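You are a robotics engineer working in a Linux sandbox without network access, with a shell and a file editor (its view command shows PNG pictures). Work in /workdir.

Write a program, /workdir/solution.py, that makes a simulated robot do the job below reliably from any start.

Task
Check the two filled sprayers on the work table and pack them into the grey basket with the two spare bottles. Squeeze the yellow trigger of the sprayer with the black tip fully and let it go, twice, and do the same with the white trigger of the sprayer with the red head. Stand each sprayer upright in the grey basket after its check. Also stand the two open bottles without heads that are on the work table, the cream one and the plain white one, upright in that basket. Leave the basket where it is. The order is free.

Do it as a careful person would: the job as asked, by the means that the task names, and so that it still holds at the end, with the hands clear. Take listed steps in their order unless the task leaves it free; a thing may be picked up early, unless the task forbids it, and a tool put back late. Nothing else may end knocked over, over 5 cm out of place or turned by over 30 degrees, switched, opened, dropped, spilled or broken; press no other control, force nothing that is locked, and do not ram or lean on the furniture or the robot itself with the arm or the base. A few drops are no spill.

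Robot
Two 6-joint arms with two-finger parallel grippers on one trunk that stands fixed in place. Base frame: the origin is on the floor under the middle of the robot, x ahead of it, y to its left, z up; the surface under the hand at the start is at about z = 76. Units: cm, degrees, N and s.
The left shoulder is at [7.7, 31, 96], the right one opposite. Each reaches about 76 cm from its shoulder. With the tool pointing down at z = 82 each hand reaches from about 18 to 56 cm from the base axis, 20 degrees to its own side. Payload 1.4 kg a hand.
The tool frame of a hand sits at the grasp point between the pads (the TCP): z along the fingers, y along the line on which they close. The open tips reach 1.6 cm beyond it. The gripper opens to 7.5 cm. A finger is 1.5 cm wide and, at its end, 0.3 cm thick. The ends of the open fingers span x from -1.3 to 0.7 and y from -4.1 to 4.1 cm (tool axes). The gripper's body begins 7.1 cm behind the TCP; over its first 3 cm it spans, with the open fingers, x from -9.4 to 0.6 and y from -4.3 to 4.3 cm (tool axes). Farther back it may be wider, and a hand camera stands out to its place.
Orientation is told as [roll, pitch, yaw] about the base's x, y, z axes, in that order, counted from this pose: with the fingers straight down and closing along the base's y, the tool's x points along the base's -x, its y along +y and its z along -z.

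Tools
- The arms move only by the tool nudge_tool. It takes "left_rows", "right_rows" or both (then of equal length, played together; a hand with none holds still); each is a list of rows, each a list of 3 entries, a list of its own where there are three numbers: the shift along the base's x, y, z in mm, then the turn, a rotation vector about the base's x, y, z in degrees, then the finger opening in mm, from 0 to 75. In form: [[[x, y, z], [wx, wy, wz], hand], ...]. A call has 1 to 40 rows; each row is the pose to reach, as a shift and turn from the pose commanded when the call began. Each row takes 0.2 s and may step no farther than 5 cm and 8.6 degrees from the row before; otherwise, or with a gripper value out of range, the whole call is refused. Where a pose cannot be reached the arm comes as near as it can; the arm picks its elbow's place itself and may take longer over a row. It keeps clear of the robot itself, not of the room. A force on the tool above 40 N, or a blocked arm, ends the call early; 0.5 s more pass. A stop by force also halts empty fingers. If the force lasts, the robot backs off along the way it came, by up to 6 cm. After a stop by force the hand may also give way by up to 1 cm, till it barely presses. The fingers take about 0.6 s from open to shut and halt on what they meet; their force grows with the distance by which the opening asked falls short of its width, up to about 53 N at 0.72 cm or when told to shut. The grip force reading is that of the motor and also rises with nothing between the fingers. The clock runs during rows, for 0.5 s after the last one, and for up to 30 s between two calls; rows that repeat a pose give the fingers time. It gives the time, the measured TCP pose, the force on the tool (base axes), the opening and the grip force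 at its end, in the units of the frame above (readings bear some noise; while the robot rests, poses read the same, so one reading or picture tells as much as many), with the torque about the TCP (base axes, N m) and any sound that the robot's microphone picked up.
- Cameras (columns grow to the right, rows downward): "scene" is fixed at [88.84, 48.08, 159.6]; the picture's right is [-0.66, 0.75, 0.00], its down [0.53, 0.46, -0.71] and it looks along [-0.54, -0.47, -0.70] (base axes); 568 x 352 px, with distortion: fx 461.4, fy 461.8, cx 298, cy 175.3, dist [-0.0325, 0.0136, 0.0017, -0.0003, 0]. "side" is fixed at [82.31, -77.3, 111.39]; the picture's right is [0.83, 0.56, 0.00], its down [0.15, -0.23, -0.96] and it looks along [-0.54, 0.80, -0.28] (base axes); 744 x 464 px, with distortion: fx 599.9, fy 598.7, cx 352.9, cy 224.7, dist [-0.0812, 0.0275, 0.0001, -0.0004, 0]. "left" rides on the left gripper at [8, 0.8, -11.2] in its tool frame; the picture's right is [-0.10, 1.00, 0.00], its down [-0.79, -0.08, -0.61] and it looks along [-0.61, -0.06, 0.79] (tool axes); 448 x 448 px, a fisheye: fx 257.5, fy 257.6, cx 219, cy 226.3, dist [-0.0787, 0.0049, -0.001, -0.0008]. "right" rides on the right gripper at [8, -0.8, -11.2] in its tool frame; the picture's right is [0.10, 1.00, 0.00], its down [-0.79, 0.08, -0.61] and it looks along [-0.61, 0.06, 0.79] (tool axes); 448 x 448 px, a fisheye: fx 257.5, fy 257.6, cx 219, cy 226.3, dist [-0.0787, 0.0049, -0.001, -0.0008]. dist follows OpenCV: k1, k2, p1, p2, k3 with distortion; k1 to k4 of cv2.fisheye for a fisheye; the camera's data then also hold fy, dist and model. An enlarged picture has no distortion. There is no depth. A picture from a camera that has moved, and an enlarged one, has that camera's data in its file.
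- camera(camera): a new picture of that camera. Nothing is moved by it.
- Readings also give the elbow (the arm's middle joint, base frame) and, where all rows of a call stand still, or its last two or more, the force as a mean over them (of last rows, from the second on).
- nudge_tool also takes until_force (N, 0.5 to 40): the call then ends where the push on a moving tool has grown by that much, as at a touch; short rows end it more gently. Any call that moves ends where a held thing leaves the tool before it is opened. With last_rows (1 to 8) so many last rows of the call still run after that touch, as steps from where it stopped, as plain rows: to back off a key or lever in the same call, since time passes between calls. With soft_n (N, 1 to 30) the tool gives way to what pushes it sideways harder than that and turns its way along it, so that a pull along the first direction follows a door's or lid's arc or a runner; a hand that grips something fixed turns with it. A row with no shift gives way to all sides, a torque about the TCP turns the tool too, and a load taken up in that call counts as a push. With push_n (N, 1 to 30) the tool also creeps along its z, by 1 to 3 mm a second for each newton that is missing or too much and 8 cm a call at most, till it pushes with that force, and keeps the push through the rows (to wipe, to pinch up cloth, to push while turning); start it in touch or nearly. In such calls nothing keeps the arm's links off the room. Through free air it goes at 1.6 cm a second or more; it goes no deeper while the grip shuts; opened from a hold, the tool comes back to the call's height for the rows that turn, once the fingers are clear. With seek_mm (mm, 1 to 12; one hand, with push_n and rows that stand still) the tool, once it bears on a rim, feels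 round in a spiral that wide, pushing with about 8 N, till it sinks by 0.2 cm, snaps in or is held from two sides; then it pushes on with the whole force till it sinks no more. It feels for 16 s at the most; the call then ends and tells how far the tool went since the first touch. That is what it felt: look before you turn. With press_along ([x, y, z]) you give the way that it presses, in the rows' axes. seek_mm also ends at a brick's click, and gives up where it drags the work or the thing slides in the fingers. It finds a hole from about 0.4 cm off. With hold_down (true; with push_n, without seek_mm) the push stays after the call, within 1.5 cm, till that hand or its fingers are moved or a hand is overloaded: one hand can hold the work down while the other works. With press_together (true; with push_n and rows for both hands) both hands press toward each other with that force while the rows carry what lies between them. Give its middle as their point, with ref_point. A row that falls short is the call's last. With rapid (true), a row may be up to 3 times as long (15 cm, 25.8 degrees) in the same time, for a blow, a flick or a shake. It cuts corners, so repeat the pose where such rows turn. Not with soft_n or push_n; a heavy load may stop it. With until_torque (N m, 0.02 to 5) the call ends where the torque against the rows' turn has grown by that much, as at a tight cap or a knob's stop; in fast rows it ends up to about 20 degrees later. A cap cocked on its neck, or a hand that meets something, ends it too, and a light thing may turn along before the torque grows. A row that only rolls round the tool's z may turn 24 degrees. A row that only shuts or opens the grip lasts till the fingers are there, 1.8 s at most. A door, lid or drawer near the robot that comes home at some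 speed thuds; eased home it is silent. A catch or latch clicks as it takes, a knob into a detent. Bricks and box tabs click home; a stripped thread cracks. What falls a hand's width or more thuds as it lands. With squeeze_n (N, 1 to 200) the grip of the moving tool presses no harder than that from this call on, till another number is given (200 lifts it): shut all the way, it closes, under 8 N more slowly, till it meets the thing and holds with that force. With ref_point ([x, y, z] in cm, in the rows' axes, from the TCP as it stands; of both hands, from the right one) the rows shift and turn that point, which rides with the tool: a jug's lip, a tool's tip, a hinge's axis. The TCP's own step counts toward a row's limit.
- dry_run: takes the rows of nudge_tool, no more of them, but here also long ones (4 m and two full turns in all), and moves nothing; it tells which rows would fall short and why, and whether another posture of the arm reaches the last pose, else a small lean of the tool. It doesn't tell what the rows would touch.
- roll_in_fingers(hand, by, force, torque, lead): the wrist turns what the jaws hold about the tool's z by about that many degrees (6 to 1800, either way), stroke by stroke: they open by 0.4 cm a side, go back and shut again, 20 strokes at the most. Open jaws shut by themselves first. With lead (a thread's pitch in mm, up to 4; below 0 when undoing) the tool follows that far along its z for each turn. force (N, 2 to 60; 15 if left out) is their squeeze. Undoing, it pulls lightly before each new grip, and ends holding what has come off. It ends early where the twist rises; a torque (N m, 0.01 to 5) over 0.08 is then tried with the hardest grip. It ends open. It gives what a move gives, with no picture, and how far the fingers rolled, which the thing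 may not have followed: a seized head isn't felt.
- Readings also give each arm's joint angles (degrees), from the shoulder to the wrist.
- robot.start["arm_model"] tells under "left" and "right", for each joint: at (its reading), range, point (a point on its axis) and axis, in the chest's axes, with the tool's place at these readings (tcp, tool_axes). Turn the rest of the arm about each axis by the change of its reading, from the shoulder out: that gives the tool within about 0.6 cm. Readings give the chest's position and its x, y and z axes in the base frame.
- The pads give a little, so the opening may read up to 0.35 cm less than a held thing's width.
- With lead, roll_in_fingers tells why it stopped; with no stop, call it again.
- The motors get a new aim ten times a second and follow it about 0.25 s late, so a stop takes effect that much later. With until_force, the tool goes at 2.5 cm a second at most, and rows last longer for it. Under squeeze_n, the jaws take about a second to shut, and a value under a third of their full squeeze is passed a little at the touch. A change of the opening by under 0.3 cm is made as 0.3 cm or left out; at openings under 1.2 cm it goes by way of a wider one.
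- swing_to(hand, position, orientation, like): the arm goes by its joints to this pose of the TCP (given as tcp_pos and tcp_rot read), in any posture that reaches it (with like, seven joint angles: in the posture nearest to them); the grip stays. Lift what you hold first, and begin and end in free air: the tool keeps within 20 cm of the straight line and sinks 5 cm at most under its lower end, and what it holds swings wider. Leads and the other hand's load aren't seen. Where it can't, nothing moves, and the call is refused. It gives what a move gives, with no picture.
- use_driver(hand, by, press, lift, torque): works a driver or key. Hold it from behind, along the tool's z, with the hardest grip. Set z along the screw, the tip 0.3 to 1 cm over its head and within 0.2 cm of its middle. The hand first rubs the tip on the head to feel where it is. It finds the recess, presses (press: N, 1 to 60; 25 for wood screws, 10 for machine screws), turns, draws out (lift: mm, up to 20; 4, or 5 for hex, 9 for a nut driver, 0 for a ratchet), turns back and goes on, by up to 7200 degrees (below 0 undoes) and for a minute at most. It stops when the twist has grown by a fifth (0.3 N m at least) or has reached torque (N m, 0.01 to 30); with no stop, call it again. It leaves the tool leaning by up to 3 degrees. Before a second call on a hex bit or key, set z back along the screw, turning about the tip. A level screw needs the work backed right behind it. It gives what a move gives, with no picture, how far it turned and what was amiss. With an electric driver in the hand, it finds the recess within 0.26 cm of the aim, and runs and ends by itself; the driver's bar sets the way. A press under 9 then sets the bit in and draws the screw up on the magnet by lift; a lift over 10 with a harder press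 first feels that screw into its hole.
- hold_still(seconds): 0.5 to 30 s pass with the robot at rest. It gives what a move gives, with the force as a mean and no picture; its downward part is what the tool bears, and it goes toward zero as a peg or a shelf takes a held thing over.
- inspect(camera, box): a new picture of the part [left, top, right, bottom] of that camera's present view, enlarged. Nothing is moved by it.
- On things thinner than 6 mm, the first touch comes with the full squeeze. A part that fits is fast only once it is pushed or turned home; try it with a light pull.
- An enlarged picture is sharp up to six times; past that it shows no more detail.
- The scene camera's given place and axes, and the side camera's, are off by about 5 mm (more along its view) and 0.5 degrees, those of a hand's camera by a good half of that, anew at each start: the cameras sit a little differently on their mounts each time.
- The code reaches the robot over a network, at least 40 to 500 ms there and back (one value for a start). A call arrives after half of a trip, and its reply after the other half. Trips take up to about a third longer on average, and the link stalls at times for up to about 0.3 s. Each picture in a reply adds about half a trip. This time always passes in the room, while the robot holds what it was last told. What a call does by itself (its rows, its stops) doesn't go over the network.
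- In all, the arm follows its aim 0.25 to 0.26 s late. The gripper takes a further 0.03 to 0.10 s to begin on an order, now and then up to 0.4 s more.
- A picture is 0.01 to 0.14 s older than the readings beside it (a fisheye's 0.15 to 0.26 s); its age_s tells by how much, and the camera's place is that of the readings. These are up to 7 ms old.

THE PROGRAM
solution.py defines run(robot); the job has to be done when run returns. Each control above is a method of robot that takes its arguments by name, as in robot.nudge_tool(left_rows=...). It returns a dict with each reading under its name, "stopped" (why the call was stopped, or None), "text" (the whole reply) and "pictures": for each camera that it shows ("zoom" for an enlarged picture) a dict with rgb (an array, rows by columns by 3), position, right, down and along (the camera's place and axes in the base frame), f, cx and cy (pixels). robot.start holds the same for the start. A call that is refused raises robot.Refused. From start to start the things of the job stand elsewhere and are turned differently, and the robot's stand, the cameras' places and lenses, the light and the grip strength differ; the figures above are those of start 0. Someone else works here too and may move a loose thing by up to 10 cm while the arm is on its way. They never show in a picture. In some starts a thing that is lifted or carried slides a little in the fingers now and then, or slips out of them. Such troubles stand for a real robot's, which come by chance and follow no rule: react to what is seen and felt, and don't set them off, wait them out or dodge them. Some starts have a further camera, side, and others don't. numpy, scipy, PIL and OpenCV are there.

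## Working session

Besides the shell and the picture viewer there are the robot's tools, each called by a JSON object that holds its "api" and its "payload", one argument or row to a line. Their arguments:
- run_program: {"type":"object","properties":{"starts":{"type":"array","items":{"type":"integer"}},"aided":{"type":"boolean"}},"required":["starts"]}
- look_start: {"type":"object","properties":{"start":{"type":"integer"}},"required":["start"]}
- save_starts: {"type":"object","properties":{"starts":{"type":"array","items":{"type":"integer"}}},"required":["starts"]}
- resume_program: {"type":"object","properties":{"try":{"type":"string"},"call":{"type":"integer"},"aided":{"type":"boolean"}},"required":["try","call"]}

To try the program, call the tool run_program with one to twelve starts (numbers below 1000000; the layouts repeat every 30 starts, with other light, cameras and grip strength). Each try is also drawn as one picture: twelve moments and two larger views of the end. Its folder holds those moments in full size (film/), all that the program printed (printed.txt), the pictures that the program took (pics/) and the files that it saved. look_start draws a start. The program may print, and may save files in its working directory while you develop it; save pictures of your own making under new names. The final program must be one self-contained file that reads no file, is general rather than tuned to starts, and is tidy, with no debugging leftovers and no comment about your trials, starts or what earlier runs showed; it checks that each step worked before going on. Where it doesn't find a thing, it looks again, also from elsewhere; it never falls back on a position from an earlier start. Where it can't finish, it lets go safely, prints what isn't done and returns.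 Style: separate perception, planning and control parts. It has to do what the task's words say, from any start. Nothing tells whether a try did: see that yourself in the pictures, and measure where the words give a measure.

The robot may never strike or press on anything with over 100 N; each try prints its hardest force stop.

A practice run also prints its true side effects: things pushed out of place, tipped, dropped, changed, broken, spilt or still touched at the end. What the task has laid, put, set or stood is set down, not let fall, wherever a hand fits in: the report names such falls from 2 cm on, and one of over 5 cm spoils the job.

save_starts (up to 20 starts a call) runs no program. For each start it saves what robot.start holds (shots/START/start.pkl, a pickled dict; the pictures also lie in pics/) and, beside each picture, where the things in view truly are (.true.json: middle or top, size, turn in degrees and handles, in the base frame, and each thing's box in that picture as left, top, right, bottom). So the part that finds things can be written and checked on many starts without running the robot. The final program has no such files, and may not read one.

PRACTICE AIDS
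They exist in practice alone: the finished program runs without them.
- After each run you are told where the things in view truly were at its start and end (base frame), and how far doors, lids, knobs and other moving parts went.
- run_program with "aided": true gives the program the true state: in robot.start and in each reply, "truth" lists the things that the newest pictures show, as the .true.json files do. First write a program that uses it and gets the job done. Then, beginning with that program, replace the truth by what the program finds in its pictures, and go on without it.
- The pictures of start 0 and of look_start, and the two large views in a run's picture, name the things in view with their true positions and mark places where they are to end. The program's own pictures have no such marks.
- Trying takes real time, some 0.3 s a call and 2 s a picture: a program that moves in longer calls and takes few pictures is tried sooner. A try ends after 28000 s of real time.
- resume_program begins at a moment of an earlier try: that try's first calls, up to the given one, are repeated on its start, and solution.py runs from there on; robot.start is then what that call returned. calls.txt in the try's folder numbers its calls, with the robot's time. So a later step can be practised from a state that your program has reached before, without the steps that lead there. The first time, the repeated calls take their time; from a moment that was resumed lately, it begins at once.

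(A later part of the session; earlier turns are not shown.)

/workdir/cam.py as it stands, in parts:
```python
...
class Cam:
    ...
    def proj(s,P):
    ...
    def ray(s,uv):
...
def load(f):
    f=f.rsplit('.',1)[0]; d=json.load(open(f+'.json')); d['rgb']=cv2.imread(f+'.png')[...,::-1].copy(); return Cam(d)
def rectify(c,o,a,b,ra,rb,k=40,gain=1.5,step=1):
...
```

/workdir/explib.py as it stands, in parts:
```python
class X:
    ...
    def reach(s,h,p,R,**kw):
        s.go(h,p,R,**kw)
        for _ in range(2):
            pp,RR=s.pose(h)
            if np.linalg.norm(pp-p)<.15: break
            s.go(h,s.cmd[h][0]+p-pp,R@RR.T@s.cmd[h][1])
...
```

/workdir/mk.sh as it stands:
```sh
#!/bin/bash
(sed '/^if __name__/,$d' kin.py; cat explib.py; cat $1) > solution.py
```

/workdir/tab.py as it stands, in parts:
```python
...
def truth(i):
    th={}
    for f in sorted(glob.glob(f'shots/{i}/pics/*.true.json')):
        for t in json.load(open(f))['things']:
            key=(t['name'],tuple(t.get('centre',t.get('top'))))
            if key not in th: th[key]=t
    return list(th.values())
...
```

View /workdir/v/a.png

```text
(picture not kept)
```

```bash
cd /workdir
python3 - <<'E'
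import pickle,cv2,numpy as np
from cam import *
L=pickle.load(open('runs/005_start13/log.pkl','rb'))['log']
c=Cam(L[13]['pic']); a=cv2.resize(c.rgb[...,::-1],None,fx=1.3,fy=1.3,interpolation=cv2.INTER_CUBIC)
c=Cam(L[9]['pic']); d=c.p-np.array([42,-27,76]); d[2]=0; d/=np.linalg.norm(d)
b=rectify(c,[42,-27,76],np.cross([0,0,1],d),[0,0,1],(-8,8),(-3,22),24)
h=max(a.shape[0],b.shape[0]); f=lambda i: np.pad(i,((0,h-i.shape[0]),(0,0),(0,0)))
cv2.imwrite('v/a.png',np.hstack([f(a),f(b)])); print(c.p)
E
```

```text
[ 87.54 -73.69 129.51]
```

View /workdir/v/a.png

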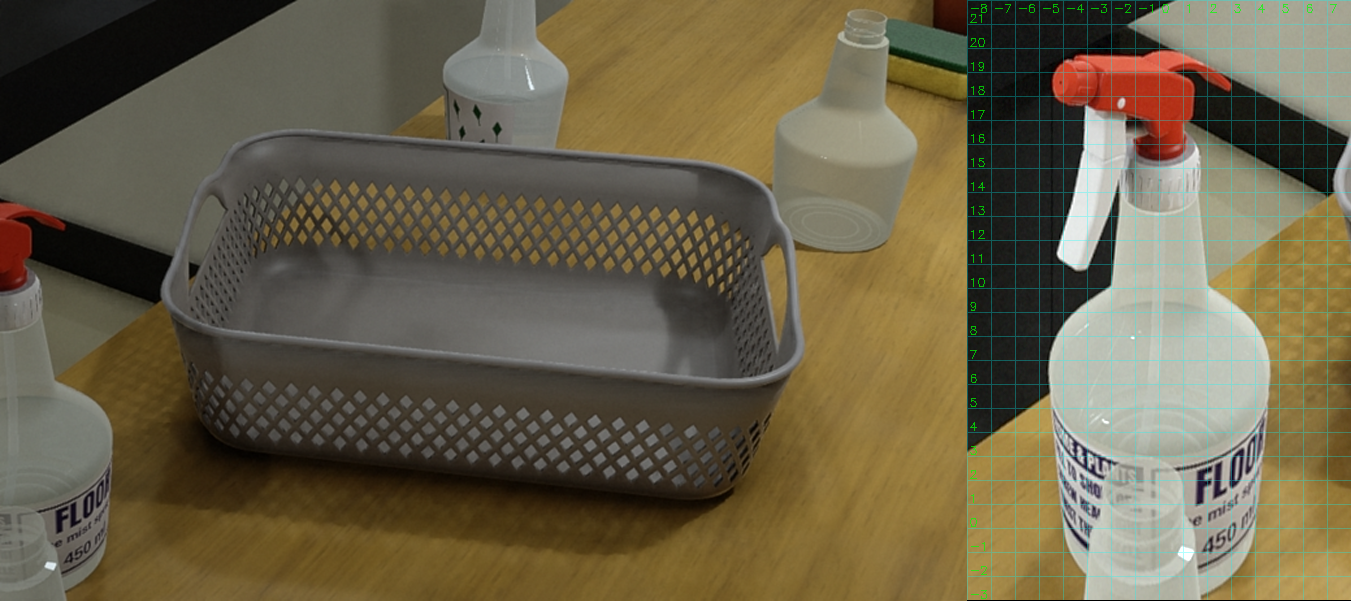

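```bash
mkdir -p /workdir/src; cd /workdir; cat > src/p0_head.py <<'E'
"""Check two trigger sprayers and stand them, with two spare bottles, in a basket.

Lengths are in cm and poses are 4 x 4 matrices in the robot's base frame.
The file has five parts: geometry, shapes, perception, planning and control.
"""
import itertools

import cv2
import numpy as np
from scipy.spatial.transform import Rotation

TABLE_Z = 76.0
HANDS = ("left", "right")
UP = np.array([0.0, 0.0, 1.0])


# ---------------------------------------------------------------------------
# Geometry
# ---------------------------------------------------------------------------

TOOL_DOWN = np.diag([-1.0, 1.0, -1.0])


def pose(rotation=None, position=(0.0, 0.0, 0.0)):
    T = np.eye(4)
    if rotation is not None:
        T[:3, :3] = rotation
    T[:3, 3] = position
    return T


def inverse(T):
    return pose(T[:3, :3].T, -T[:3, :3].T @ T[:3, 3])


def transform(T, points):
    return np.asarray(points, float) @ T[:3, :3].T + T[:3, 3]


def shifted(T, shift):
    return pose(T[:3, :3], T[:3, 3] + shift)


def turn(vector):
    return Rotation.from_rotvec(vector).as_matrix()


def turn_between(A, B):
    """Rotation vector, in base axes, that takes pose A to pose B."""
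    return Rotation.from_matrix(B[:3, :3] @ A[:3, :3].T).as_rotvec()


def nudged(T, step, pivot):
    """T shifted by step[:3] and turned by step[3:] about the point pivot."""
    R = turn(step[3:])
    return pose(R, pivot - R @ pivot + step[:3]) @ T


def on_table(x, y, heading=0.0, z=TABLE_Z):
    return pose(turn(UP * heading), (x, y, z))


def heading_of(T):
    return np.arctan2(T[1, 0], T[0, 0])


def tilt_of(T):
    return np.degrees(np.arccos(np.clip(T[2, 2], -1, 1)))


def wrap(angle):
    return (angle + np.pi) % (2 * np.pi) - np.pi


def unit(v):
    return v / np.maximum(np.linalg.norm(v, axis=-1, keepdims=True), 1e-9)


def tool_axes(pitch, heading):
    """Tool leaning by pitch from straight down towards heading (both in degrees)."""
    return Rotation.from_euler("xyz", [0, -pitch, heading], degrees=True).as_matrix() @ TOOL_DOWN


E
cat > shp.py <<'E'
# parameterised shapes for offline calibration
import numpy as np
def ring(r,z,n=32):
    a=np.arange(n)*2*np.pi/n; return np.c_[r*np.cos(a),r*np.sin(a),np.full(n,z)]
def lathe(prof,n=32): return np.vstack([ring(r,z,n) for r,z in prof])
def slab(poly,hw): return np.array([[u,s*hw,w] for u,w in poly for s in(-1,1)])
def rrect(a,b,r,z,n=6):
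    t=np.linspace(0,np.pi/2,n); q=np.c_[a-r+r*np.cos(t),b-r+r*np.sin(t)]
    return np.vstack([np.c_[q*s,np.full(n,z)] for s in([1,1],[-1,1],[-1,-1],[1,-1])])
D=dict(
 body=[[3.5,0],[3.9,.5],[4.55,6.5],[4.3,7.3],[2.05,9.6]],
 neck=[[2.05,9.6],[1.6,13.9]], mouth=[[1.25,13.9],[1.25,15.5]],
 collar=[[1.65,14.0],[1.65,15.5],[1.5,15.9]], stem=[[1.0,15.9],[1.0,17.0]],
 foot=[[-1.2,17.0],[1.1,17.0],[1.4,17.9],[-1.2,18.3]], barrel=[[-1.2,18.3],[1.4,17.9],[4.6,19.3],[4.1,20.7]], hw=[.75,.75,.55],
 tail=[[0.2,19.4],[-1.2,19.2],[-2.5,18.5],[-3.7,17.4]], tail2=[[0.2,19.0],[-1.2,18.9],[-2.4,18.25],[-3.6,17.3]],
 noz=[[.65,0.0],[.6,1.0],[.35,1.3]],
 tf=[[3.7,18.9],[3.7,16.9],[4.25,14.9],[5.0,13.2]], tb=[[2.55,18.4],[2.5,16.9],[3.4,14.6],[4.5,13.0]],
 tub=[[13.3,9.1,2.5,0],[14.1,9.9,3.2,1.0],[16.1,11.9,4.2,8.6],[16.6,12.4,4.6,8.9],[16.5,12.3,4.5,9.3]],
 handle=[[16.5,6.5,9.3],[16.5,3.5,10.3],[16.5,1.2,10.7]],
 finger=[[.7,0,1.6],[-.4,0,1.6],[.7,.3,1.6],[-.4,.3,1.6],[.7,0,-3.7],[-5.8,0,-3.7],[.7,3.0,-3.7],[-3,3.0,-3.7]],
)
def bottle(D): return [(lathe(D['body']),0,'pale'),(lathe(D['neck'],24),0,'pale')]
def spare(D): return bottle(D)+[(lathe(D['mouth'],20),0,'pale')]
def sprayer(D,red,ang=0):
    head,trim,tip=('red','white','red') if red else ('white','yellow','dark')
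    P=bottle(D)+[(lathe(D['collar'],24),1,trim),(lathe(D['stem'],16),2,head),(slab(D['foot'],D['hw'][0]),2,head),(slab(D['barrel'],D['hw'][0]),2,head)]
    for i in range(3): P.append((slab([D['tail'][i],D['tail'][i+1],D['tail2'][i],D['tail2'][i+1]],D['hw'][1]),2,head))
    n=lathe(D['noz'],12); ax=np.array([.93,0,.37]); R=np.c_[[.37,0,-.93],[0,1,0],ax]
    P.append((n@R.T+[4.3,0,20.1],2,tip))
    c,s=np.cos(ang),np.sin(ang); Rr=np.array([[c,0,s],[0,1,0],[-s,0,c]]); pv=np.array([3.2,0,18.9])
    for i in range(3): P.append(((slab([D['tf'][i],D['tf'][i+1],D['tb'][i],D['tb'][i+1]],D['hw'][2])-pv)@Rr.T+pv,1,trim))
    return P
def basket(D):
    P=[(np.vstack([rrect(*t) for t in D['tub']]),0,'grey')]
    for s in(1,-1):
        P.append((np.array([[s*(x-d),k*y,z] for x,y,z in D['handle'] for k in(1,-1) for d in(0,.6)]),0,'grey'))
    return P
def fingers(D,w):
    return [((np.array(D['finger'])+[0,w/2,0])*[1,s,1],0,'dark') for s in(1,-1)]
E
cat > cal.py <<'E'
import pickle,cv2,numpy as np,copy,sys,json
exec(open('src/p0_head.py').read())
from cam import Cam
import shp
def feats(rgb,sig=.8):
    g=np.log(cv2.GaussianBlur(rgb.astype(np.float32),(0,0),sig)+8); R,G,B=g[...,0],g[...,1],g[...,2]
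    return np.dstack([.5*(R+G+B)/3,R-B,1.2*(R-G)])
def setpose(c,T): c.R=T[:3,:3].T.copy(); c.p=T[:3,3].copy()
def getpose(c): return pose(c.R.T,c.p)
def contour(parts,T,c,sp=4):
    """returns idx (part, i, j, t)"""
    W=[transform(T,p[0]) for p in parts]; z=unit(np.vstack(W).mean(0)-c.p); x=unit(np.cross(z,[.3,.2,1])); A=np.array([x,np.cross(z,x),z])
    flat=lambda P:(lambda X:X[:,:2]/np.maximum(X[:,2:],1e-3))((P-c.p)@A.T)
    H=[];out=[]
    for w in W:
        f=flat(w); H.append((cv2.convexHull((f*1000).astype(np.float32),returnPoints=False)[:,0],f))
    for k,(w,(h,f)) in enumerate(zip(W,H)):
        j=np.roll(h,-1); uv=c.proj(w); L=np.linalg.norm(uv[j]-uv[h],axis=1); cs=np.r_[0,np.cumsum(L)]
        if cs[-1]>1e4: continue
        s=np.arange(sp/2,cs[-1],sp); e=np.searchsorted(cs,s)-1; t=(s-cs[e])/L[e]
        P=w[h[e]]*(1-t[:,None])+w[j[e]]*t[:,None]; q=flat(P); ok=np.ones(len(P),bool)
        for m,(h2,f2) in enumerate(H):
            if m==k or parts[m][1]<parts[k][1]: continue
            ok&=~inside(f2[h2],q,1.0/c.f[0])
        out.append(np.c_[np.full(ok.sum(),k),h[e][ok],j[e][ok],t[ok]])
    return np.vstack(out) if out else np.zeros((0,4)),[(f[h]) for h,f in H],flat
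def inside(poly,q,m):
    d=np.roll(poly,-1,0)-poly; n=unit(np.c_[d[:,1],-d[:,0]])
    return ((q[:,None]-poly[None])*n[None]).sum(-1).max(1)<m
def pts(parts,I):
    off=np.cumsum([0]+[len(p[0]) for p in parts]); V=np.vstack([p[0] for p in parts]); k=I[:,0].astype(int)
    a=V[off[k]+I[:,1].astype(int)]; b=V[off[k]+I[:,2].astype(int)]
    return a+(b-a)*I[:,3:],b-a
def measure(c,P,Tn,S):
    uv=c.proj(P); t=unit(c.proj(P+.01*unit(Tn))-uv); n=np.c_[t[:,1],-t[:,0]]
    s=np.arange(-S-2,S+3); pr=0
    for k in(-1.2,0,1.2):
        g=(uv[:,None]+n[:,None]*s[None,:,None]+k*t[:,None]).astype(np.float32); pr=pr+cv2.remap(c.F,g[...,0],g[...,1],cv2.INTER_LINEAR)/3
    e=np.linalg.norm(pr[:,2:]-pr[:,:-2],axis=-1); s=s[1:-1]
    pk=(e[:,1:-1]>=e[:,:-2])&(e[:,1:-1]>=e[:,2:])
    sc=np.minimum(e[:,1:-1],.25+.1*e[:,1:-1])*pk*np.exp(-.5*(s[1:-1]/(.7*S))**2); i=sc.argmax(1)+1; r=np.arange(len(P))
    a,b,d=e[r,i-1],e[r,i],e[r,i+1]; off=s[i]+np.clip(.5*(a-d)/np.minimum(a-2*b+d,-1e-6),-.5,.5)
    w=np.clip((b-.015)/.06,0,1)*(sc.max(1)>0)
    H,W=c.F.shape[:2]; ui=np.clip(uv,0,[W-1,H-1]).astype(int)
    w*=(uv[:,0]>3)&(uv[:,1]>3)&(uv[:,0]<W-4)&(uv[:,1]<H-4)&~c.mask[ui[:,1],ui[:,0]]
    return uv,n,off,w
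def grad(c,P,n):
    u=c.proj(P); return np.stack([((c.proj(P+.01*e)-u)*n).sum(1)/.01 for e in np.eye(3)],1)
def samples(c,objs,sp):
    C=[contour(p,T,c,sp) for p,T in objs]; out=[]
    dist=[np.linalg.norm(T[:3,3]-c.p) for p,T in objs]
    for k,(p,T) in enumerate(objs):
        I=C[k][0]; P,Tn=pts(p,I); P=transform(T,P); Tn=Tn@T[:3,:3].T; ok=((P-c.p)@c.R[2]>0)
        for m in range(len(objs)):
            if m!=k and dist[m]<dist[k] and len(P):
                q=C[m][2](P)
                for h in C[m][1]: ok&=~inside(h,q,2/c.f[0])
        out.append((I[ok],P[ok],Tn[ok]))
    return out
def coarse(c,objs,rad):
    S=samples(c,objs,5); P=np.vstack([s[1] for s in S]); Tn=np.vstack([s[2] for s in S])
    uv,n,_,w=measure(c,P,Tn,2); gx=cv2.Sobel(c.F,-1,1,0)/4; gy=cv2.Sobel(c.F,-1,0,1)/4
    ch=np.array([cv2.GaussianBlur(np.minimum(np.linalg.norm(gx*np.cos(a)+gy*np.sin(a),axis=-1),.2)*~c.mask,(0,0),1.5) for a in np.arange(8)*np.pi/8])
    ch-=ch.mean(0); ch=np.pad(ch,((0,0),(1,1),(1,1))); o=np.round(np.arctan2(n[:,1],n[:,0])/np.pi*8).astype(int)%8
    T0=getpose(c); best=(-1,T0); g=np.arange(-rad,rad+1,2); G=np.stack(np.meshgrid(g,g),-1).reshape(-1,2); D=np.linalg.norm(P.mean(0)-c.p)
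    for roll in((-3,0,3) if c.hand else (0,)):
      for fw in((-1.5,0,1.5) if c.hand else (0,)):
        T=nudged(T0,np.r_[unit(P.mean(0)-c.p)*fw,T0[:3,2]*np.radians(roll)],c.p); setpose(c,T); u=np.round(c.proj(P)).astype(int)[None]+G[:,None]+1
        sc=ch[o[None],np.clip(u[...,1],0,ch.shape[1]-1),np.clip(u[...,0],0,ch.shape[2]-1)].sum(1); k=sc.argmax()
        if sc[k]>best[0]:
            m=c.proj(P).mean(0); m=np.clip(m,0,c.F.shape[1::-1]); best=(sc[k],nudged(T,np.r_[0,0,0,np.cross(c.ray(m+G[k]),c.ray(m))],c.p))
        setpose(c,T0)
    setpose(c,best[1])
def fit(c,objs,sched=(8,6,5,4,3,3,2,2)):
    for S in sched:
        Ss=samples(c,objs,4); P=np.vstack([s[1] for s in Ss]); Tn=np.vstack([s[2] for s in Ss])
        uv,n,off,w=measure(c,P,Tn,S); g=grad(c,P,n); T=getpose(c); J=-np.c_[g,np.cross(P-c.p,g)]
        d0=np.r_[T[:3,3]-c.T0[:3,3],turn_between(c.T0,T)]; L=np.diag(1/c.sig**2); x=np.zeros(6)
        for _ in range(5):
            ww=w/(1+((off-J@x)/(.25*S))**2)/4; x=np.linalg.solve((J.T*ww)@J+L,(J.T*ww)@off-L@d0)
        setpose(c,nudged(T,x,c.p))
    return (w*(abs(off)<1.2)).sum()/max(1,(w>0).sum())
def objects(truth,D):
    O=[];spr=[]
    for t in truth:
        if t['name'] in('red spray head','black-tipped spray head'): spr.append(t)
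    for t in truth:
        if t['name']=='spray bottle':
            x,y=t['centre'][:2]; s=[s for s in spr if np.hypot(s['centre'][0]-x,s['centre'][1]-y)<2]
            if s: O.append(('red' if 'red' in s[0]['name'] else 'black',on_table(x,y,np.radians(s[0]['yaw']+180))))
            else: O.append(('spare',on_table(x,y)))
        if t['name']=='basket': O.append(('basket',on_table(*t['centre'][:2],np.radians(t['yaw']))))
    return O
def shape(k,D): return shp.sprayer(D,k=='red') if k in('red','black') else getattr(shp,k)(D)
def mkcam(l):
    c=Cam(l['pic']); c.F=feats(c.rgb); c.hand=l['cam'] in HANDS; c.T0=getpose(c); c.mask=np.zeros(c.F.shape[:2],bool); c.name=l['cam']
    c.sig=np.r_[[2]*3,[.07]*3] if c.hand else np.r_[[.6]*3,[.01]*3]
    if c.hand:
        dark=(cv2.GaussianBlur(c.rgb,(0,0),1).max(-1)<45).astype(np.uint8); n,lab,st,_=cv2.connectedComponentsWithStats(dark)
        c.mask=cv2.dilate(((st[:,4]>1500)[lab]&(dark>0)).astype(np.uint8),np.ones((9,9)))>0
    return c
def draw(c,objs,k=2,gain=1.3):
    im=cv2.resize(np.clip(c.rgb[...,::-1]*gain,0,255).astype(np.uint8),None,fx=k,fy=k,interpolation=cv2.INTER_CUBIC)
    for I,P,Tn in samples(c,objs,4):
        for u in c.proj(P): cv2.circle(im,tuple(int(v) for v in np.clip((u+.5)*k-.5,-99,9999)),1,(255,255,0),-1)
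    return im
if __name__=='__main__':
    V=[]
    for r in('005_start6','005_start13'):
        Lg=pickle.load(open(f'runs/{r}/log.pkl','rb')); O=objects(Lg['start']['truth'],shp.D); objs=[(shape(k,shp.D),T) for k,T in O]
        for i,l in enumerate(Lg['log']):
            c=mkcam(l); coarse(c,objs,int(c.f[0]*(.16 if c.hand else .022))); q=fit(c,objs); T=getpose(c)
            V.append((r,i,O,T,q)); print(r,i,l['cam'],'Z' if l['box'] else ' ',round(q,2),np.round(T[:3,3]-c.T0[:3,3],1),np.round(np.degrees(turn_between(c.T0,T)),1))
    pickle.dump(V,open('cal.pkl','wb'))
E
time python3 cal.py | awk 'NR<=42'
```

```text
005_start6 0 left   0.79 [-0.8 -0.1  0. ] [ 0.6 -3.2  2.1]
005_start6 1 right   0.7 [ 0.  -0.8 -0.5] [0.2 4.5 2.4]
005_start6 2 scene   0.76 [-0.2 -0.1 -0.3] [-0.2 -0.   0. ]
005_start6 3 side   0.72 [-0.  -0.2 -0.5] [-0.3  0.2  0.1]
005_start6 4 scene Z 0.68 [ 0.1 -0.  -0.1] [0.  0.3 0.6]
005_start6 5 scene Z 0.69 [ 0.1 -0.5  0.3] [-0.1 -0.1  0.3]
005_start6 6 scene Z 0.85 [ 0.1 -0.2  0.3] [-0.1  0.1  0.1]
005_start6 7 scene Z 0.65 [ 0.3 -0.5 -0. ] [-0.1  0.3 -0. ]
005_start6 8 scene Z 0.88 [-0.5  0.2 -0.8] [-0.1 -0.1  0.4]
005_start6 9 side Z 0.76 [ 0.2 -0.8  1.1] [ 0.5  0.1 -0.1]
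005_start6 10 side Z 0.69 [ 0.1 -0.9 -0.8] [-0.5  0.2 -0.5]
005_start6 11 side Z 0.79 [-0.  -0.1 -0.1] [-0.1  0.2  0.1]
005_start6 12 side Z 0.64 [-0.1 -0.2 -0.5] [-0.6  0.   0. ]
005_start6 13 side Z 0.79 [ 0.1 -0.2 -0.4] [-0.3  0.2  0. ]
005_start6 14 left   0.76 [-1.  -0.3  0.2] [-0.3 -3.1  2.2]
005_start6 15 left   0.86 [-0.3  0.6  0.5] [-1.5 -1.9  1.9]
005_start6 16 left   0.92 [-0.5  0.1  0.3] [-0.6 -2.5  1.6]
005_start6 17 left   0.8 [-1.  -1.1 -0. ] [ 0.3 -3.6  2.5]
005_start6 18 left   0.94 [-0.8 -0.1 -0.2] [ 1.  -2.8  1.8]
005_start6 19 left Z 0.87 [0.4 1.8 0.4] [-2.4 -0.2  1.2]
005_start6 20 left   0.92 [-0.8 -0.  -0.2] [ 0.9 -2.9  1.7]
005_start6 21 left   0.91 [-0.8 -0.  -0.2] [ 0.9 -2.9  1.6]
005_start6 22 left Z 0.86 [1.1 2.1 0.6] [-2.6  1.1  0.5]
005_start6 23 left   0.78 [-1.3 -0.3  0.1] [-0.3 -3.6  2.1]
005_start6 24 left Z 0.8 [-0.9 -0.3 -0.3] [-0.4 -3.8  2.2]
005_start6 25 left   0.69 [-0.9 -0.4  0.1] [-0.4 -3.5  2.2]
005_start6 26 left Z 0.74 [-0.9 -0.3 -0.3] [-0.5 -3.9  2.2]
005_start6 27 left   0.79 [-0.9 -0.1  0. ] [ 0.6 -3.3  2.1]
005_start6 28 right   0.72 [ 0.6 -1.7 -0.3] [-2.5  4.1  2.2]
005_start6 29 right   0.73 [ 0.9 -2.1 -0.5] [-3.1  4.2  2.3]
005_start6 30 right   0.75 [ 0.4 -1.1 -0.2] [-3.3  4.9  1.9]
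005_start6 31 right   0.73 [-0.  -1.7 -0.3] [-1.2  4.8  2.7]
005_start6 32 right   0.84 [-0.3 -1.2 -0.3] [1.2 4.7 2.8]
005_start6 33 right Z 0.71 [ 0.1  0.3 -1.3] [-1.6  3.8  0.7]
005_start6 34 right   0.83 [-0.3 -1.3 -0.3] [1.2 4.7 2.8]
005_start6 35 right   0.85 [-0.7 -1.4 -0.9] [1.4 3.8 2.9]
005_start6 36 right Z 0.61 [-0.2  1.2 -0.3] [-3.9  3.   1.1]
005_start6 37 right   0.72 [ 0.2 -0.9 -0.9] [-1.   5.   2.3]
005_start6 38 right Z 0.48 [-1.7 -0.2  0.2] [-4.4  3.   0.9]
005_start6 39 right   0.72 [ 0.2 -0.9 -0.8] [-1.4  5.1  2.1]
005_start6 40 right Z 0.55 [-1.  -0.9  0.3] [-1.4  4.4  1.2]
005_start6 41 right   0.73 [-0.1 -0.9 -0.5] [0.1 4.3 2.3]
real	0m30.813s
user	0m29.325s
sys	0m1.653s
```

```bash
cd /workdir; cat > calv.py <<'E'
from cal import *
import os
D=pickle.load(open('D.pkl','rb')) if os.path.exists('D.pkl') else shp.D
V=pickle.load(open('cal.pkl','rb')); ims=[]
for a in sys.argv[1:]:
    r,i,O,T,q=V[int(a)]; l=pickle.load(open(f'runs/{r}/log.pkl','rb'))['log'][i]; c=mkcam(l); setpose(c,T)
    im=draw(c,[(shape(k,D),T) for k,T in O],600/c.rgb.shape[0]); w=im.shape[1]; ims.append(im[:600,(w-600)//2:(w-600)//2+600])
cv2.imwrite('v/a.png',np.vstack([np.hstack(ims[k:k+3]) for k in range(0,len(ims),3)]))
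E
python3 calv.py 24 80 82 55 16 51
```

```text
(no output)
```

View /workdir/v/a.png

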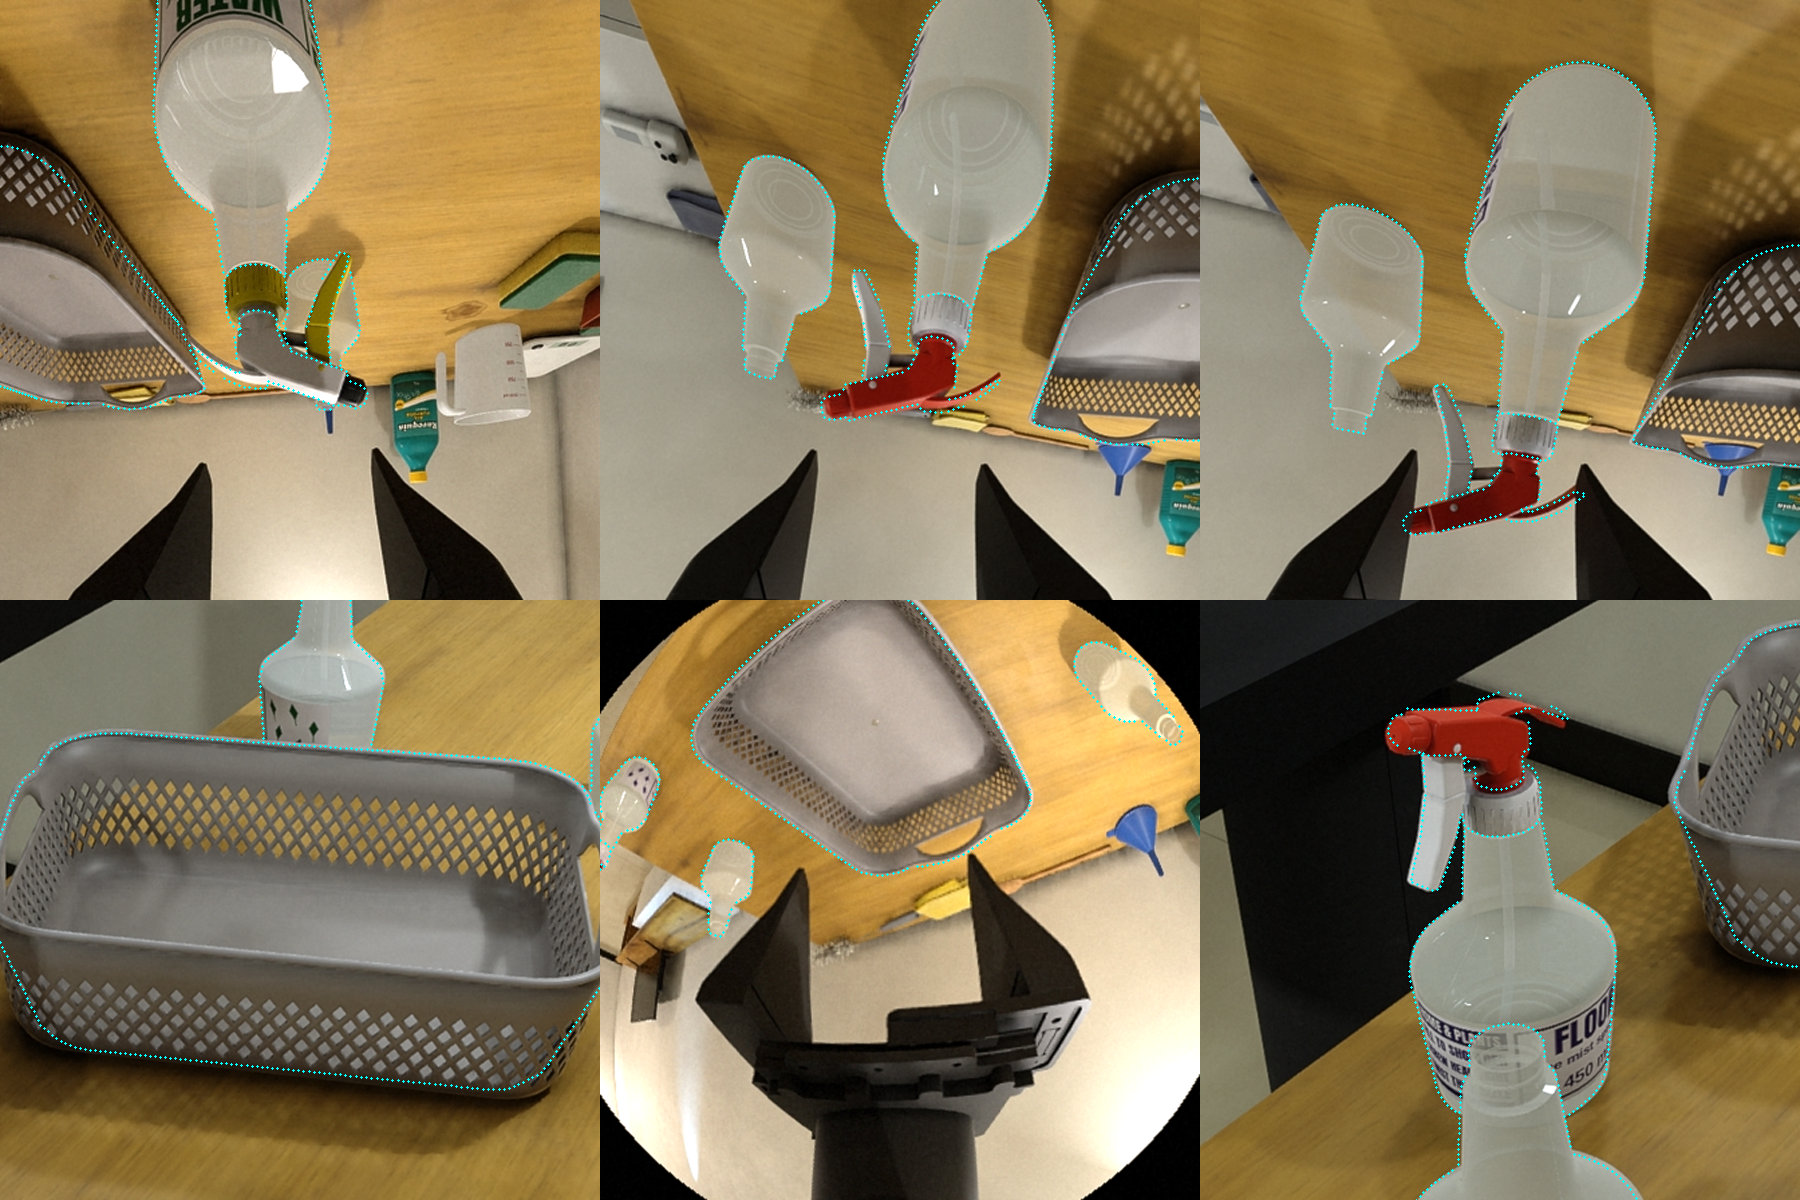

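```bash
cd /workdir; cat > ba.py <<'E'
from cal import *
V=pickle.load(open('cal.pkl','rb')); logs={r:pickle.load(open(f'runs/{r}/log.pkl','rb'))['log'] for r in {v[0] for v in V}}
D=copy.deepcopy(shp.D); D['tub']=[[13.8,9.6,2.5,0],[14.9,10.7,3.4,1.0],[16.1,11.9,4.2,8.6],[16.6,12.4,4.6,8.9],[16.5,12.3,4.5,9.3]]
D['body']=[[3.5,0],[3.85,.4],[4.5,6.2],[4.5,6.8],[4.2,7.4],[2.05,9.6]]
keys=[k for k in D if k!='finger']; sh={k:np.array(D[k],float).shape for k in keys}
def pack(D): return np.concatenate([np.ravel(D[k]) for k in keys]).astype(float)
def unpack(x):
    o={'finger':D['finger']};i=0
    for k in keys: n=int(np.prod(sh[k])); o[k]=x[i:i+n].reshape(sh[k]); i+=n
    return o
x0=pack(D); x=x0.copy(); sg=unpack(np.full(len(x),.25)); sg['tub'][:]=.5; sg['handle'][:]=.5
sg['body'][0,1]=sg['tub'][0,3]=sg['mouth'][1,1]=sg['handle'][2,2]=.01; sg=pack(sg)
G=[]
for r,i,O,T,q in V:
    l=logs[r][i]; c=mkcam(l); key=(r,l['cam'],tuple(c.p))
    g=[g for g in G if g['key']==key]
    if g: g[0]['c'].append(c)
    else: G.append(dict(key=key,c=[c],T=T,O=O))
kinds=['red','black','spare','basket']
for it,S in enumerate((4,3,3,2.5,2,2,2,1.5,1.5)):
    base={k:shape(k,unpack(x)) for k in kinds}
    dV={k:np.array([(np.vstack([p[0] for p in shape(k,unpack(x+.01*e))])-np.vstack([p[0] for p in base[k]]))/.01 for e in np.eye(len(x))]) for k in kinds}
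    n=len(x); H=np.diag(np.r_[1/sg**2,np.zeros(6*len(G))]); b=np.r_[-(x-x0)/sg**2,np.zeros(6*len(G))]; res=[]
    for gi,g in enumerate(G):
        idx=np.r_[np.arange(n),n+6*gi+np.arange(6)]; c=g['c'][0]
        H[np.ix_(idx[n:],idx[n:])]+=np.diag(1/c.sig**2); b[idx[n:]]-=np.r_[g['T'][:3,3]-c.T0[:3,3],turn_between(c.T0,g['T'])]/c.sig**2
        for c in g['c']:
            setpose(c,g['T']); Sc=int(np.ceil(S*(1 if c.model else 2 if c.hand else 2.5)))
            for (k,T),(I,P,Tn) in zip(g['O'],samples(c,[(base[k],T) for k,T in g['O']],4)):
                if not len(P): continue
                uv,nn,off,w=measure(c,P,Tn,Sc); gr=grad(c,P,nn)
                o=np.cumsum([0]+[len(p[0]) for p in base[k]])[I[:,0].astype(int)]; t=I[:,3][None,:,None]
                dP=dV[k][:,o+I[:,1].astype(int)]*(1-t)+dV[k][:,o+I[:,2].astype(int)]*t
                J=np.c_[(dP*(gr@T[:3,:3])[None]).sum(-1).T,-gr,-np.cross(P-c.p,gr)]
                ww=w/(1+(off/(.35*Sc))**2)/6; H[np.ix_(idx,idx)]+=(J.T*ww)@J; b[idx]+=(J.T*ww)@off; res.append(abs(off[w>.5]))
    d=np.linalg.solve(H,b)*1.3; x+=d[:n]
    for gi,g in enumerate(G): g['T']=nudged(g['T'],d[n+6*gi:n+6*gi+6],g['T'][:3,3])
    print(it,np.median(np.concatenate(res)))
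D=unpack(x); pickle.dump(D,open('D.pkl','wb'))
for k in keys: print(k,np.round(D[k],2).tolist())
V2=[]
for r,i,O,T,q in V:
    l=logs[r][i]; key=(r,l['cam'],tuple(np.array(l['pic']['position'],float))); g=[g for g in G if g['key']==key][0]; V2.append((r,i,O,g['T'],q))
pickle.dump(V2,open('cal.pkl','wb'))
for g in G:
    c=g['c'][0]
    if c.hand:
        r=g['key'][0]; l=[l for l in logs[r] if l['cam']==c.name and tuple(l['pic']['position'])==g['key'][2]][0]; p=np.array(l['read'][c.name+'_tcp_pos'])
        E=g['T']@inverse(c.T0); print(r[4:],c.name,np.round(l['read'][c.name+'_joint angles']).astype(int)[[0,1,3,4,5,6]],'tcp err',np.round(transform(E,p)-p,1),'rot',np.round(np.degrees(turn_between(c.T0,g['T'])),1))
E
time python3 ba.py
```

```text
0 0.9510065261274576
1 0.5083170831203461
2 0.4773065000772476
3 0.46217817068099976
4 0.42733511328697205
5 0.4189825654029846
6 0.4241432845592499
7 0.37347155809402466
8 0.3454558700323105
body [[3.73, 0.0], [4.01, 0.24], [4.58, 6.2], [4.63, 6.83], [4.47, 7.19], [1.98, 9.52]]
neck [[2.07, 9.62], [1.62, 13.95]]
mouth [[1.32, 13.9], [1.27, 15.51]]
collar [[1.57, 14.11], [1.68, 15.25], [1.5, 15.83]]
stem [[1.12, 15.81], [0.86, 16.97]]
foot [[-0.97, 16.84], [1.01, 17.02], [1.46, 17.87], [-1.13, 18.43]]
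barrel [[-1.18, 18.78], [1.38, 17.89], [4.52, 19.48], [3.98, 20.79]]
hw [0.87, 0.7, 0.61]
tail [[0.12, 19.44], [-1.16, 19.18], [-2.4, 18.42], [-3.65, 17.31]]
tail2 [[0.04, 19.38], [-1.14, 18.98], [-2.32, 18.2], [-3.67, 17.01]]
noz [[0.67, 0.08], [0.65, 1.08], [0.26, 1.27]]
tf [[3.64, 18.91], [3.67, 16.95], [4.32, 14.95], [5.19, 13.26]]
tb [[2.61, 18.4], [2.61, 16.83], [3.57, 14.79], [4.74, 13.21]]
tub [[14.36, 9.86, 2.67, 0.0], [15.0, 10.74, 3.59, 0.84], [16.1, 11.9, 4.2, 8.6], [16.76, 12.54, 4.95, 9.18], [16.49, 12.29, 4.49, 9.3]]
handle [[16.6, 6.39, 8.96], [16.72, 3.33, 9.97], [16.69, 0.96, 10.7]]
start6 left [  5 -17  82  87  89  -2] tcp err [-0.6  0.5  0.9] rot [ 0.7 -3.1  2.1]
start6 right [  5 -17  82  87  89  -2] tcp err [-0.7 -0.3 -1. ] rot [-0.   4.9  2.3]
start6 left [30 -7 80 80 89 -2] tcp err [-0.4  0.1  0.8] rot [-0.4 -3.2  2.3]
start6 left [31  1 90 48 90  0] tcp err [-0.5  0.1  0.9] rot [-0.8 -2.6  2.5]
start6 left [30 33 47 80 90  0] tcp err [-0.3 -0.3  0.7] rot [ 0.1 -3.1  1.9]
start6 left [19  4 80 68 99 16] tcp err [-0.7 -0.3  0.9] rot [ 0.2 -3.4  2.1]
start6 left [-3 34 48 74 89 -3] tcp err [-0.7  0.2  0.8] rot [ 1.4 -2.5  2.2]
start6 left [  8 -49 139  40  96   5] tcp err [-1.   0.2  1. ] rot [-0.5 -3.2  2.2]
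start6 left [  8 -51 144  36  96   5] tcp err [-1.   0.2  1. ] rot [-0.5 -3.2  2.2]
start6 left [  6 -18  84  86  89  -2] tcp err [-0.6  0.5  0.9] rot [ 0.6 -3.1  2.1]
start6 right [30 -7 81 79 89 -1] tcp err [-0.1 -1.5 -1. ] rot [-2.6  4.5  2. ]
start6 right [31  1 91 48 91  0] tcp err [ 0.1 -1.6 -1.6] rot [-3.4  4.2  2. ]
start6 right [30 33 48 79 90  0] tcp err [-0.4 -1.5 -1.2] rot [-3.1  5.3  2. ]
start6 right [19  5 79 68 99 16] tcp err [-0.6 -0.9 -1.1] rot [-1.6  5.4  2.4]
start6 right [-1 32 50 72 90 -1] tcp err [-0.9 -0.4 -1. ] rot [1.  5.3 2.2]
start6 right [-1 32 50 72 90 -1] tcp err [ 0.8  0.2 -2. ] rot [-0.7  8.2 -0.9]
start6 right [  7 -49 140  40  95   5] tcp err [-0.2 -0.4 -1.9] rot [-1.1  5.3  2.2]
start6 right [  7 -49 140  40  95   5] tcp err [-0.3 -0.4 -0.8] rot [-1.7  6.7  2. ]
start6 right [  7 -51 144  36  96   5] tcp err [-0.2 -0.4 -1.9] rot [-1.3  5.3  2. ]
start6 right [  5 -18  82  87  89  -3] tcp err [-0.7 -0.3 -1. ] rot [-0.1  4.7  2.2]
start13 left [  5 -17  82  88  88  -3] tcp err [-0.1  0.3 -0.1] rot [ 0.2  0.2 -1.4]
start13 right [  5 -17  82  87  89  -2] tcp err [-1.  -0.2  0.7] rot [-3.1 -1.9  5.5]
start13 left [30 -7 80 80 89 -2] tcp err [-0.1  0.4 -0.2] rot [ 0.5 -0.2 -1.2]
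start13 left [30  1 91 48 90  0] tcp err [-0.2  0.5 -0.2] rot [ 1.  -0.3 -1.2]
start13 left [30 33 48 79 90  0] tcp err [ 0.1  0.1 -0.1] rot [ 0.3 -0.7 -1.3]
start13 left [19  4 79 68 99 16] tcp err [-0.4  0.1 -0.2] rot [ 0.5  0.4 -1.6]
start13 left [19  4 79 68 99 16] tcp err [-0.4  0.1 -0.1] rot [ 0.6  0.3 -1.5]
start13 left [  4 -24 130  24  93   3] tcp err [-0.5  0.1 -0.2] rot [ 1.   0.4 -1. ]
start13 left [  4 -24 130  24  93   3] tcp err [-0.3  0.1 -0.2] rot [ 1.   0.2 -1.1]
start13 left [  4 -23 149  -1  94   3] tcp err [-0.5  0.2 -0.3] rot [ 1.1  0.  -0.8]
start13 left [  4 -23 149  -1  94   3] tcp err [-0.4  0.1 -0.2] rot [ 1.1 -0.1 -0.9]
start13 left [  5 -17  82  87  89  -2] tcp err [-0.   0.3  0. ] rot [ 0.2 -0.4 -1.1]
start13 right [30 -7 80 80 89 -2] tcp err [-0.5 -0.4  0.7] rot [-2.5 -2.8  5.4]
start13 right [30  1 91 48 90  0] tcp err [-0.4 -0.5  0.5] rot [-3.4 -3.3  5. ]
start13 right [30 33 47 80 90  0] tcp err [-0.2 -0.4  0.6] rot [-1.8 -2.2  6.1]
start13 right [19  4 79 68 99 16] tcp err [-0.9 -0.1  0.7] rot [-3.2 -1.2  5.7]
start13 right [-13  33  48  74  85 -12] tcp err [-1.  -0.5  0.5] rot [-2.8 -0.9  5.5]
start13 right [-13  33  48  74  85 -12] tcp err [-0.9 -0.5  0.5] rot [-2.6 -1.1  5.6]
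start13 right [-13  33  48  74  85 -12] tcp err [-0.9 -0.5  0.6] rot [-2.8 -1.   5.6]
start13 right [  4 -24 130  24  93   3] tcp err [-1.1 -0.2  0.6] rot [-5.  -1.1  4. ]
start13 right [  4 -23 150  -2  93   3] tcp err [-0.8 -0.2  0.4] rot [-3.8 -2.   1.1]
start13 right [  4 -23 150  -2  93   3] tcp err [-1.1 -0.4  0.5] rot [-5.3 -1.2  3.3]
start13 right [  6 -17  82  87  89  -2] tcp err [-1.  -0.3  0.8] rot [-3.  -2.1  5.3]
real	0m21.743s
user	0m41.333s
sys	0m0.443s
```

```bash
cd /workdir; cat > fing.py <<'E'
from cal import *
F=dict(inner=[[-.4,0,1.6],[-2,0,0],[-4.3,0,-2],[-6.5,0,-3]], tip=[[.7,0,1.6],[.7,.3,1.6]], outer=[[.7,.3,1.6],[.7,1.2,-.2],[.7,2.2,-2],[.7,2.6,-3.4]])
C=[]
for i in range(40):
    s=pickle.load(open(f'shots/{i}/start.pkl','rb'))
    for h in HANDS:
        c=Cam(s['pictures'][h]); c.F=feats(c.rgb); c.mask=np.zeros(c.F.shape[:2],bool)
        tool=pose(Rotation.from_euler('xyz',s[h+'_tcp_rot'],degrees=True).as_matrix()@TOOL_DOWN,s[h+'_tcp_pos'])
        c.T0=inverse(tool)@getpose(c); setpose(c,c.T0); c.w=s[h+'_grip_width']; c.h=h; C.append(c)
for h in HANDS:
    A=np.array([c.T0 for c in C if c.h==h]); print(h,np.round(A.mean(0),4)[:3],np.round(A.std(0),3)[:3,3])
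# triangulate silhouettes on assumed planes
ims=[]
for k in (0,1,12,13):
    c=C[k]; im=cv2.resize((255*(c.rgb[...,::-1]/255)**.5).astype(np.uint8)[170:350,40:400],None,fx=2.4,fy=2.4,interpolation=cv2.INTER_CUBIC)
    for sgn in(1,-1):
        for v in F.values():
            u=(c.proj((np.array(v)+[0,c.w/2,0])*[1,sgn,1])-[40,170]+.5)*2.4-.5; cv2.polylines(im,[u.astype(np.int32)],False,(0,255,255),1)
    ims.append(im)
cv2.imwrite('v/a.png',np.vstack([np.hstack(ims[:2]),np.hstack(ims[2:])]))
E
python3 fing.py
```

```text
left [[ -0.0976  -0.7871  -0.6091   7.949 ]
 [  0.9952  -0.0772  -0.0597   0.823 ]
 [ -0.      -0.612    0.7908 -11.2259]] [0.015 0.013 0.015]
right [[ 9.7300e-02 -7.8710e-01 -6.0910e-01  8.0568e+00]
 [ 9.9530e-01  7.6900e-02  5.9600e-02 -6.7210e-01]
 [-1.0000e-04 -6.1200e-01  7.9090e-01 -1.1122e+01]] [0.018 0.018 0.018]
```

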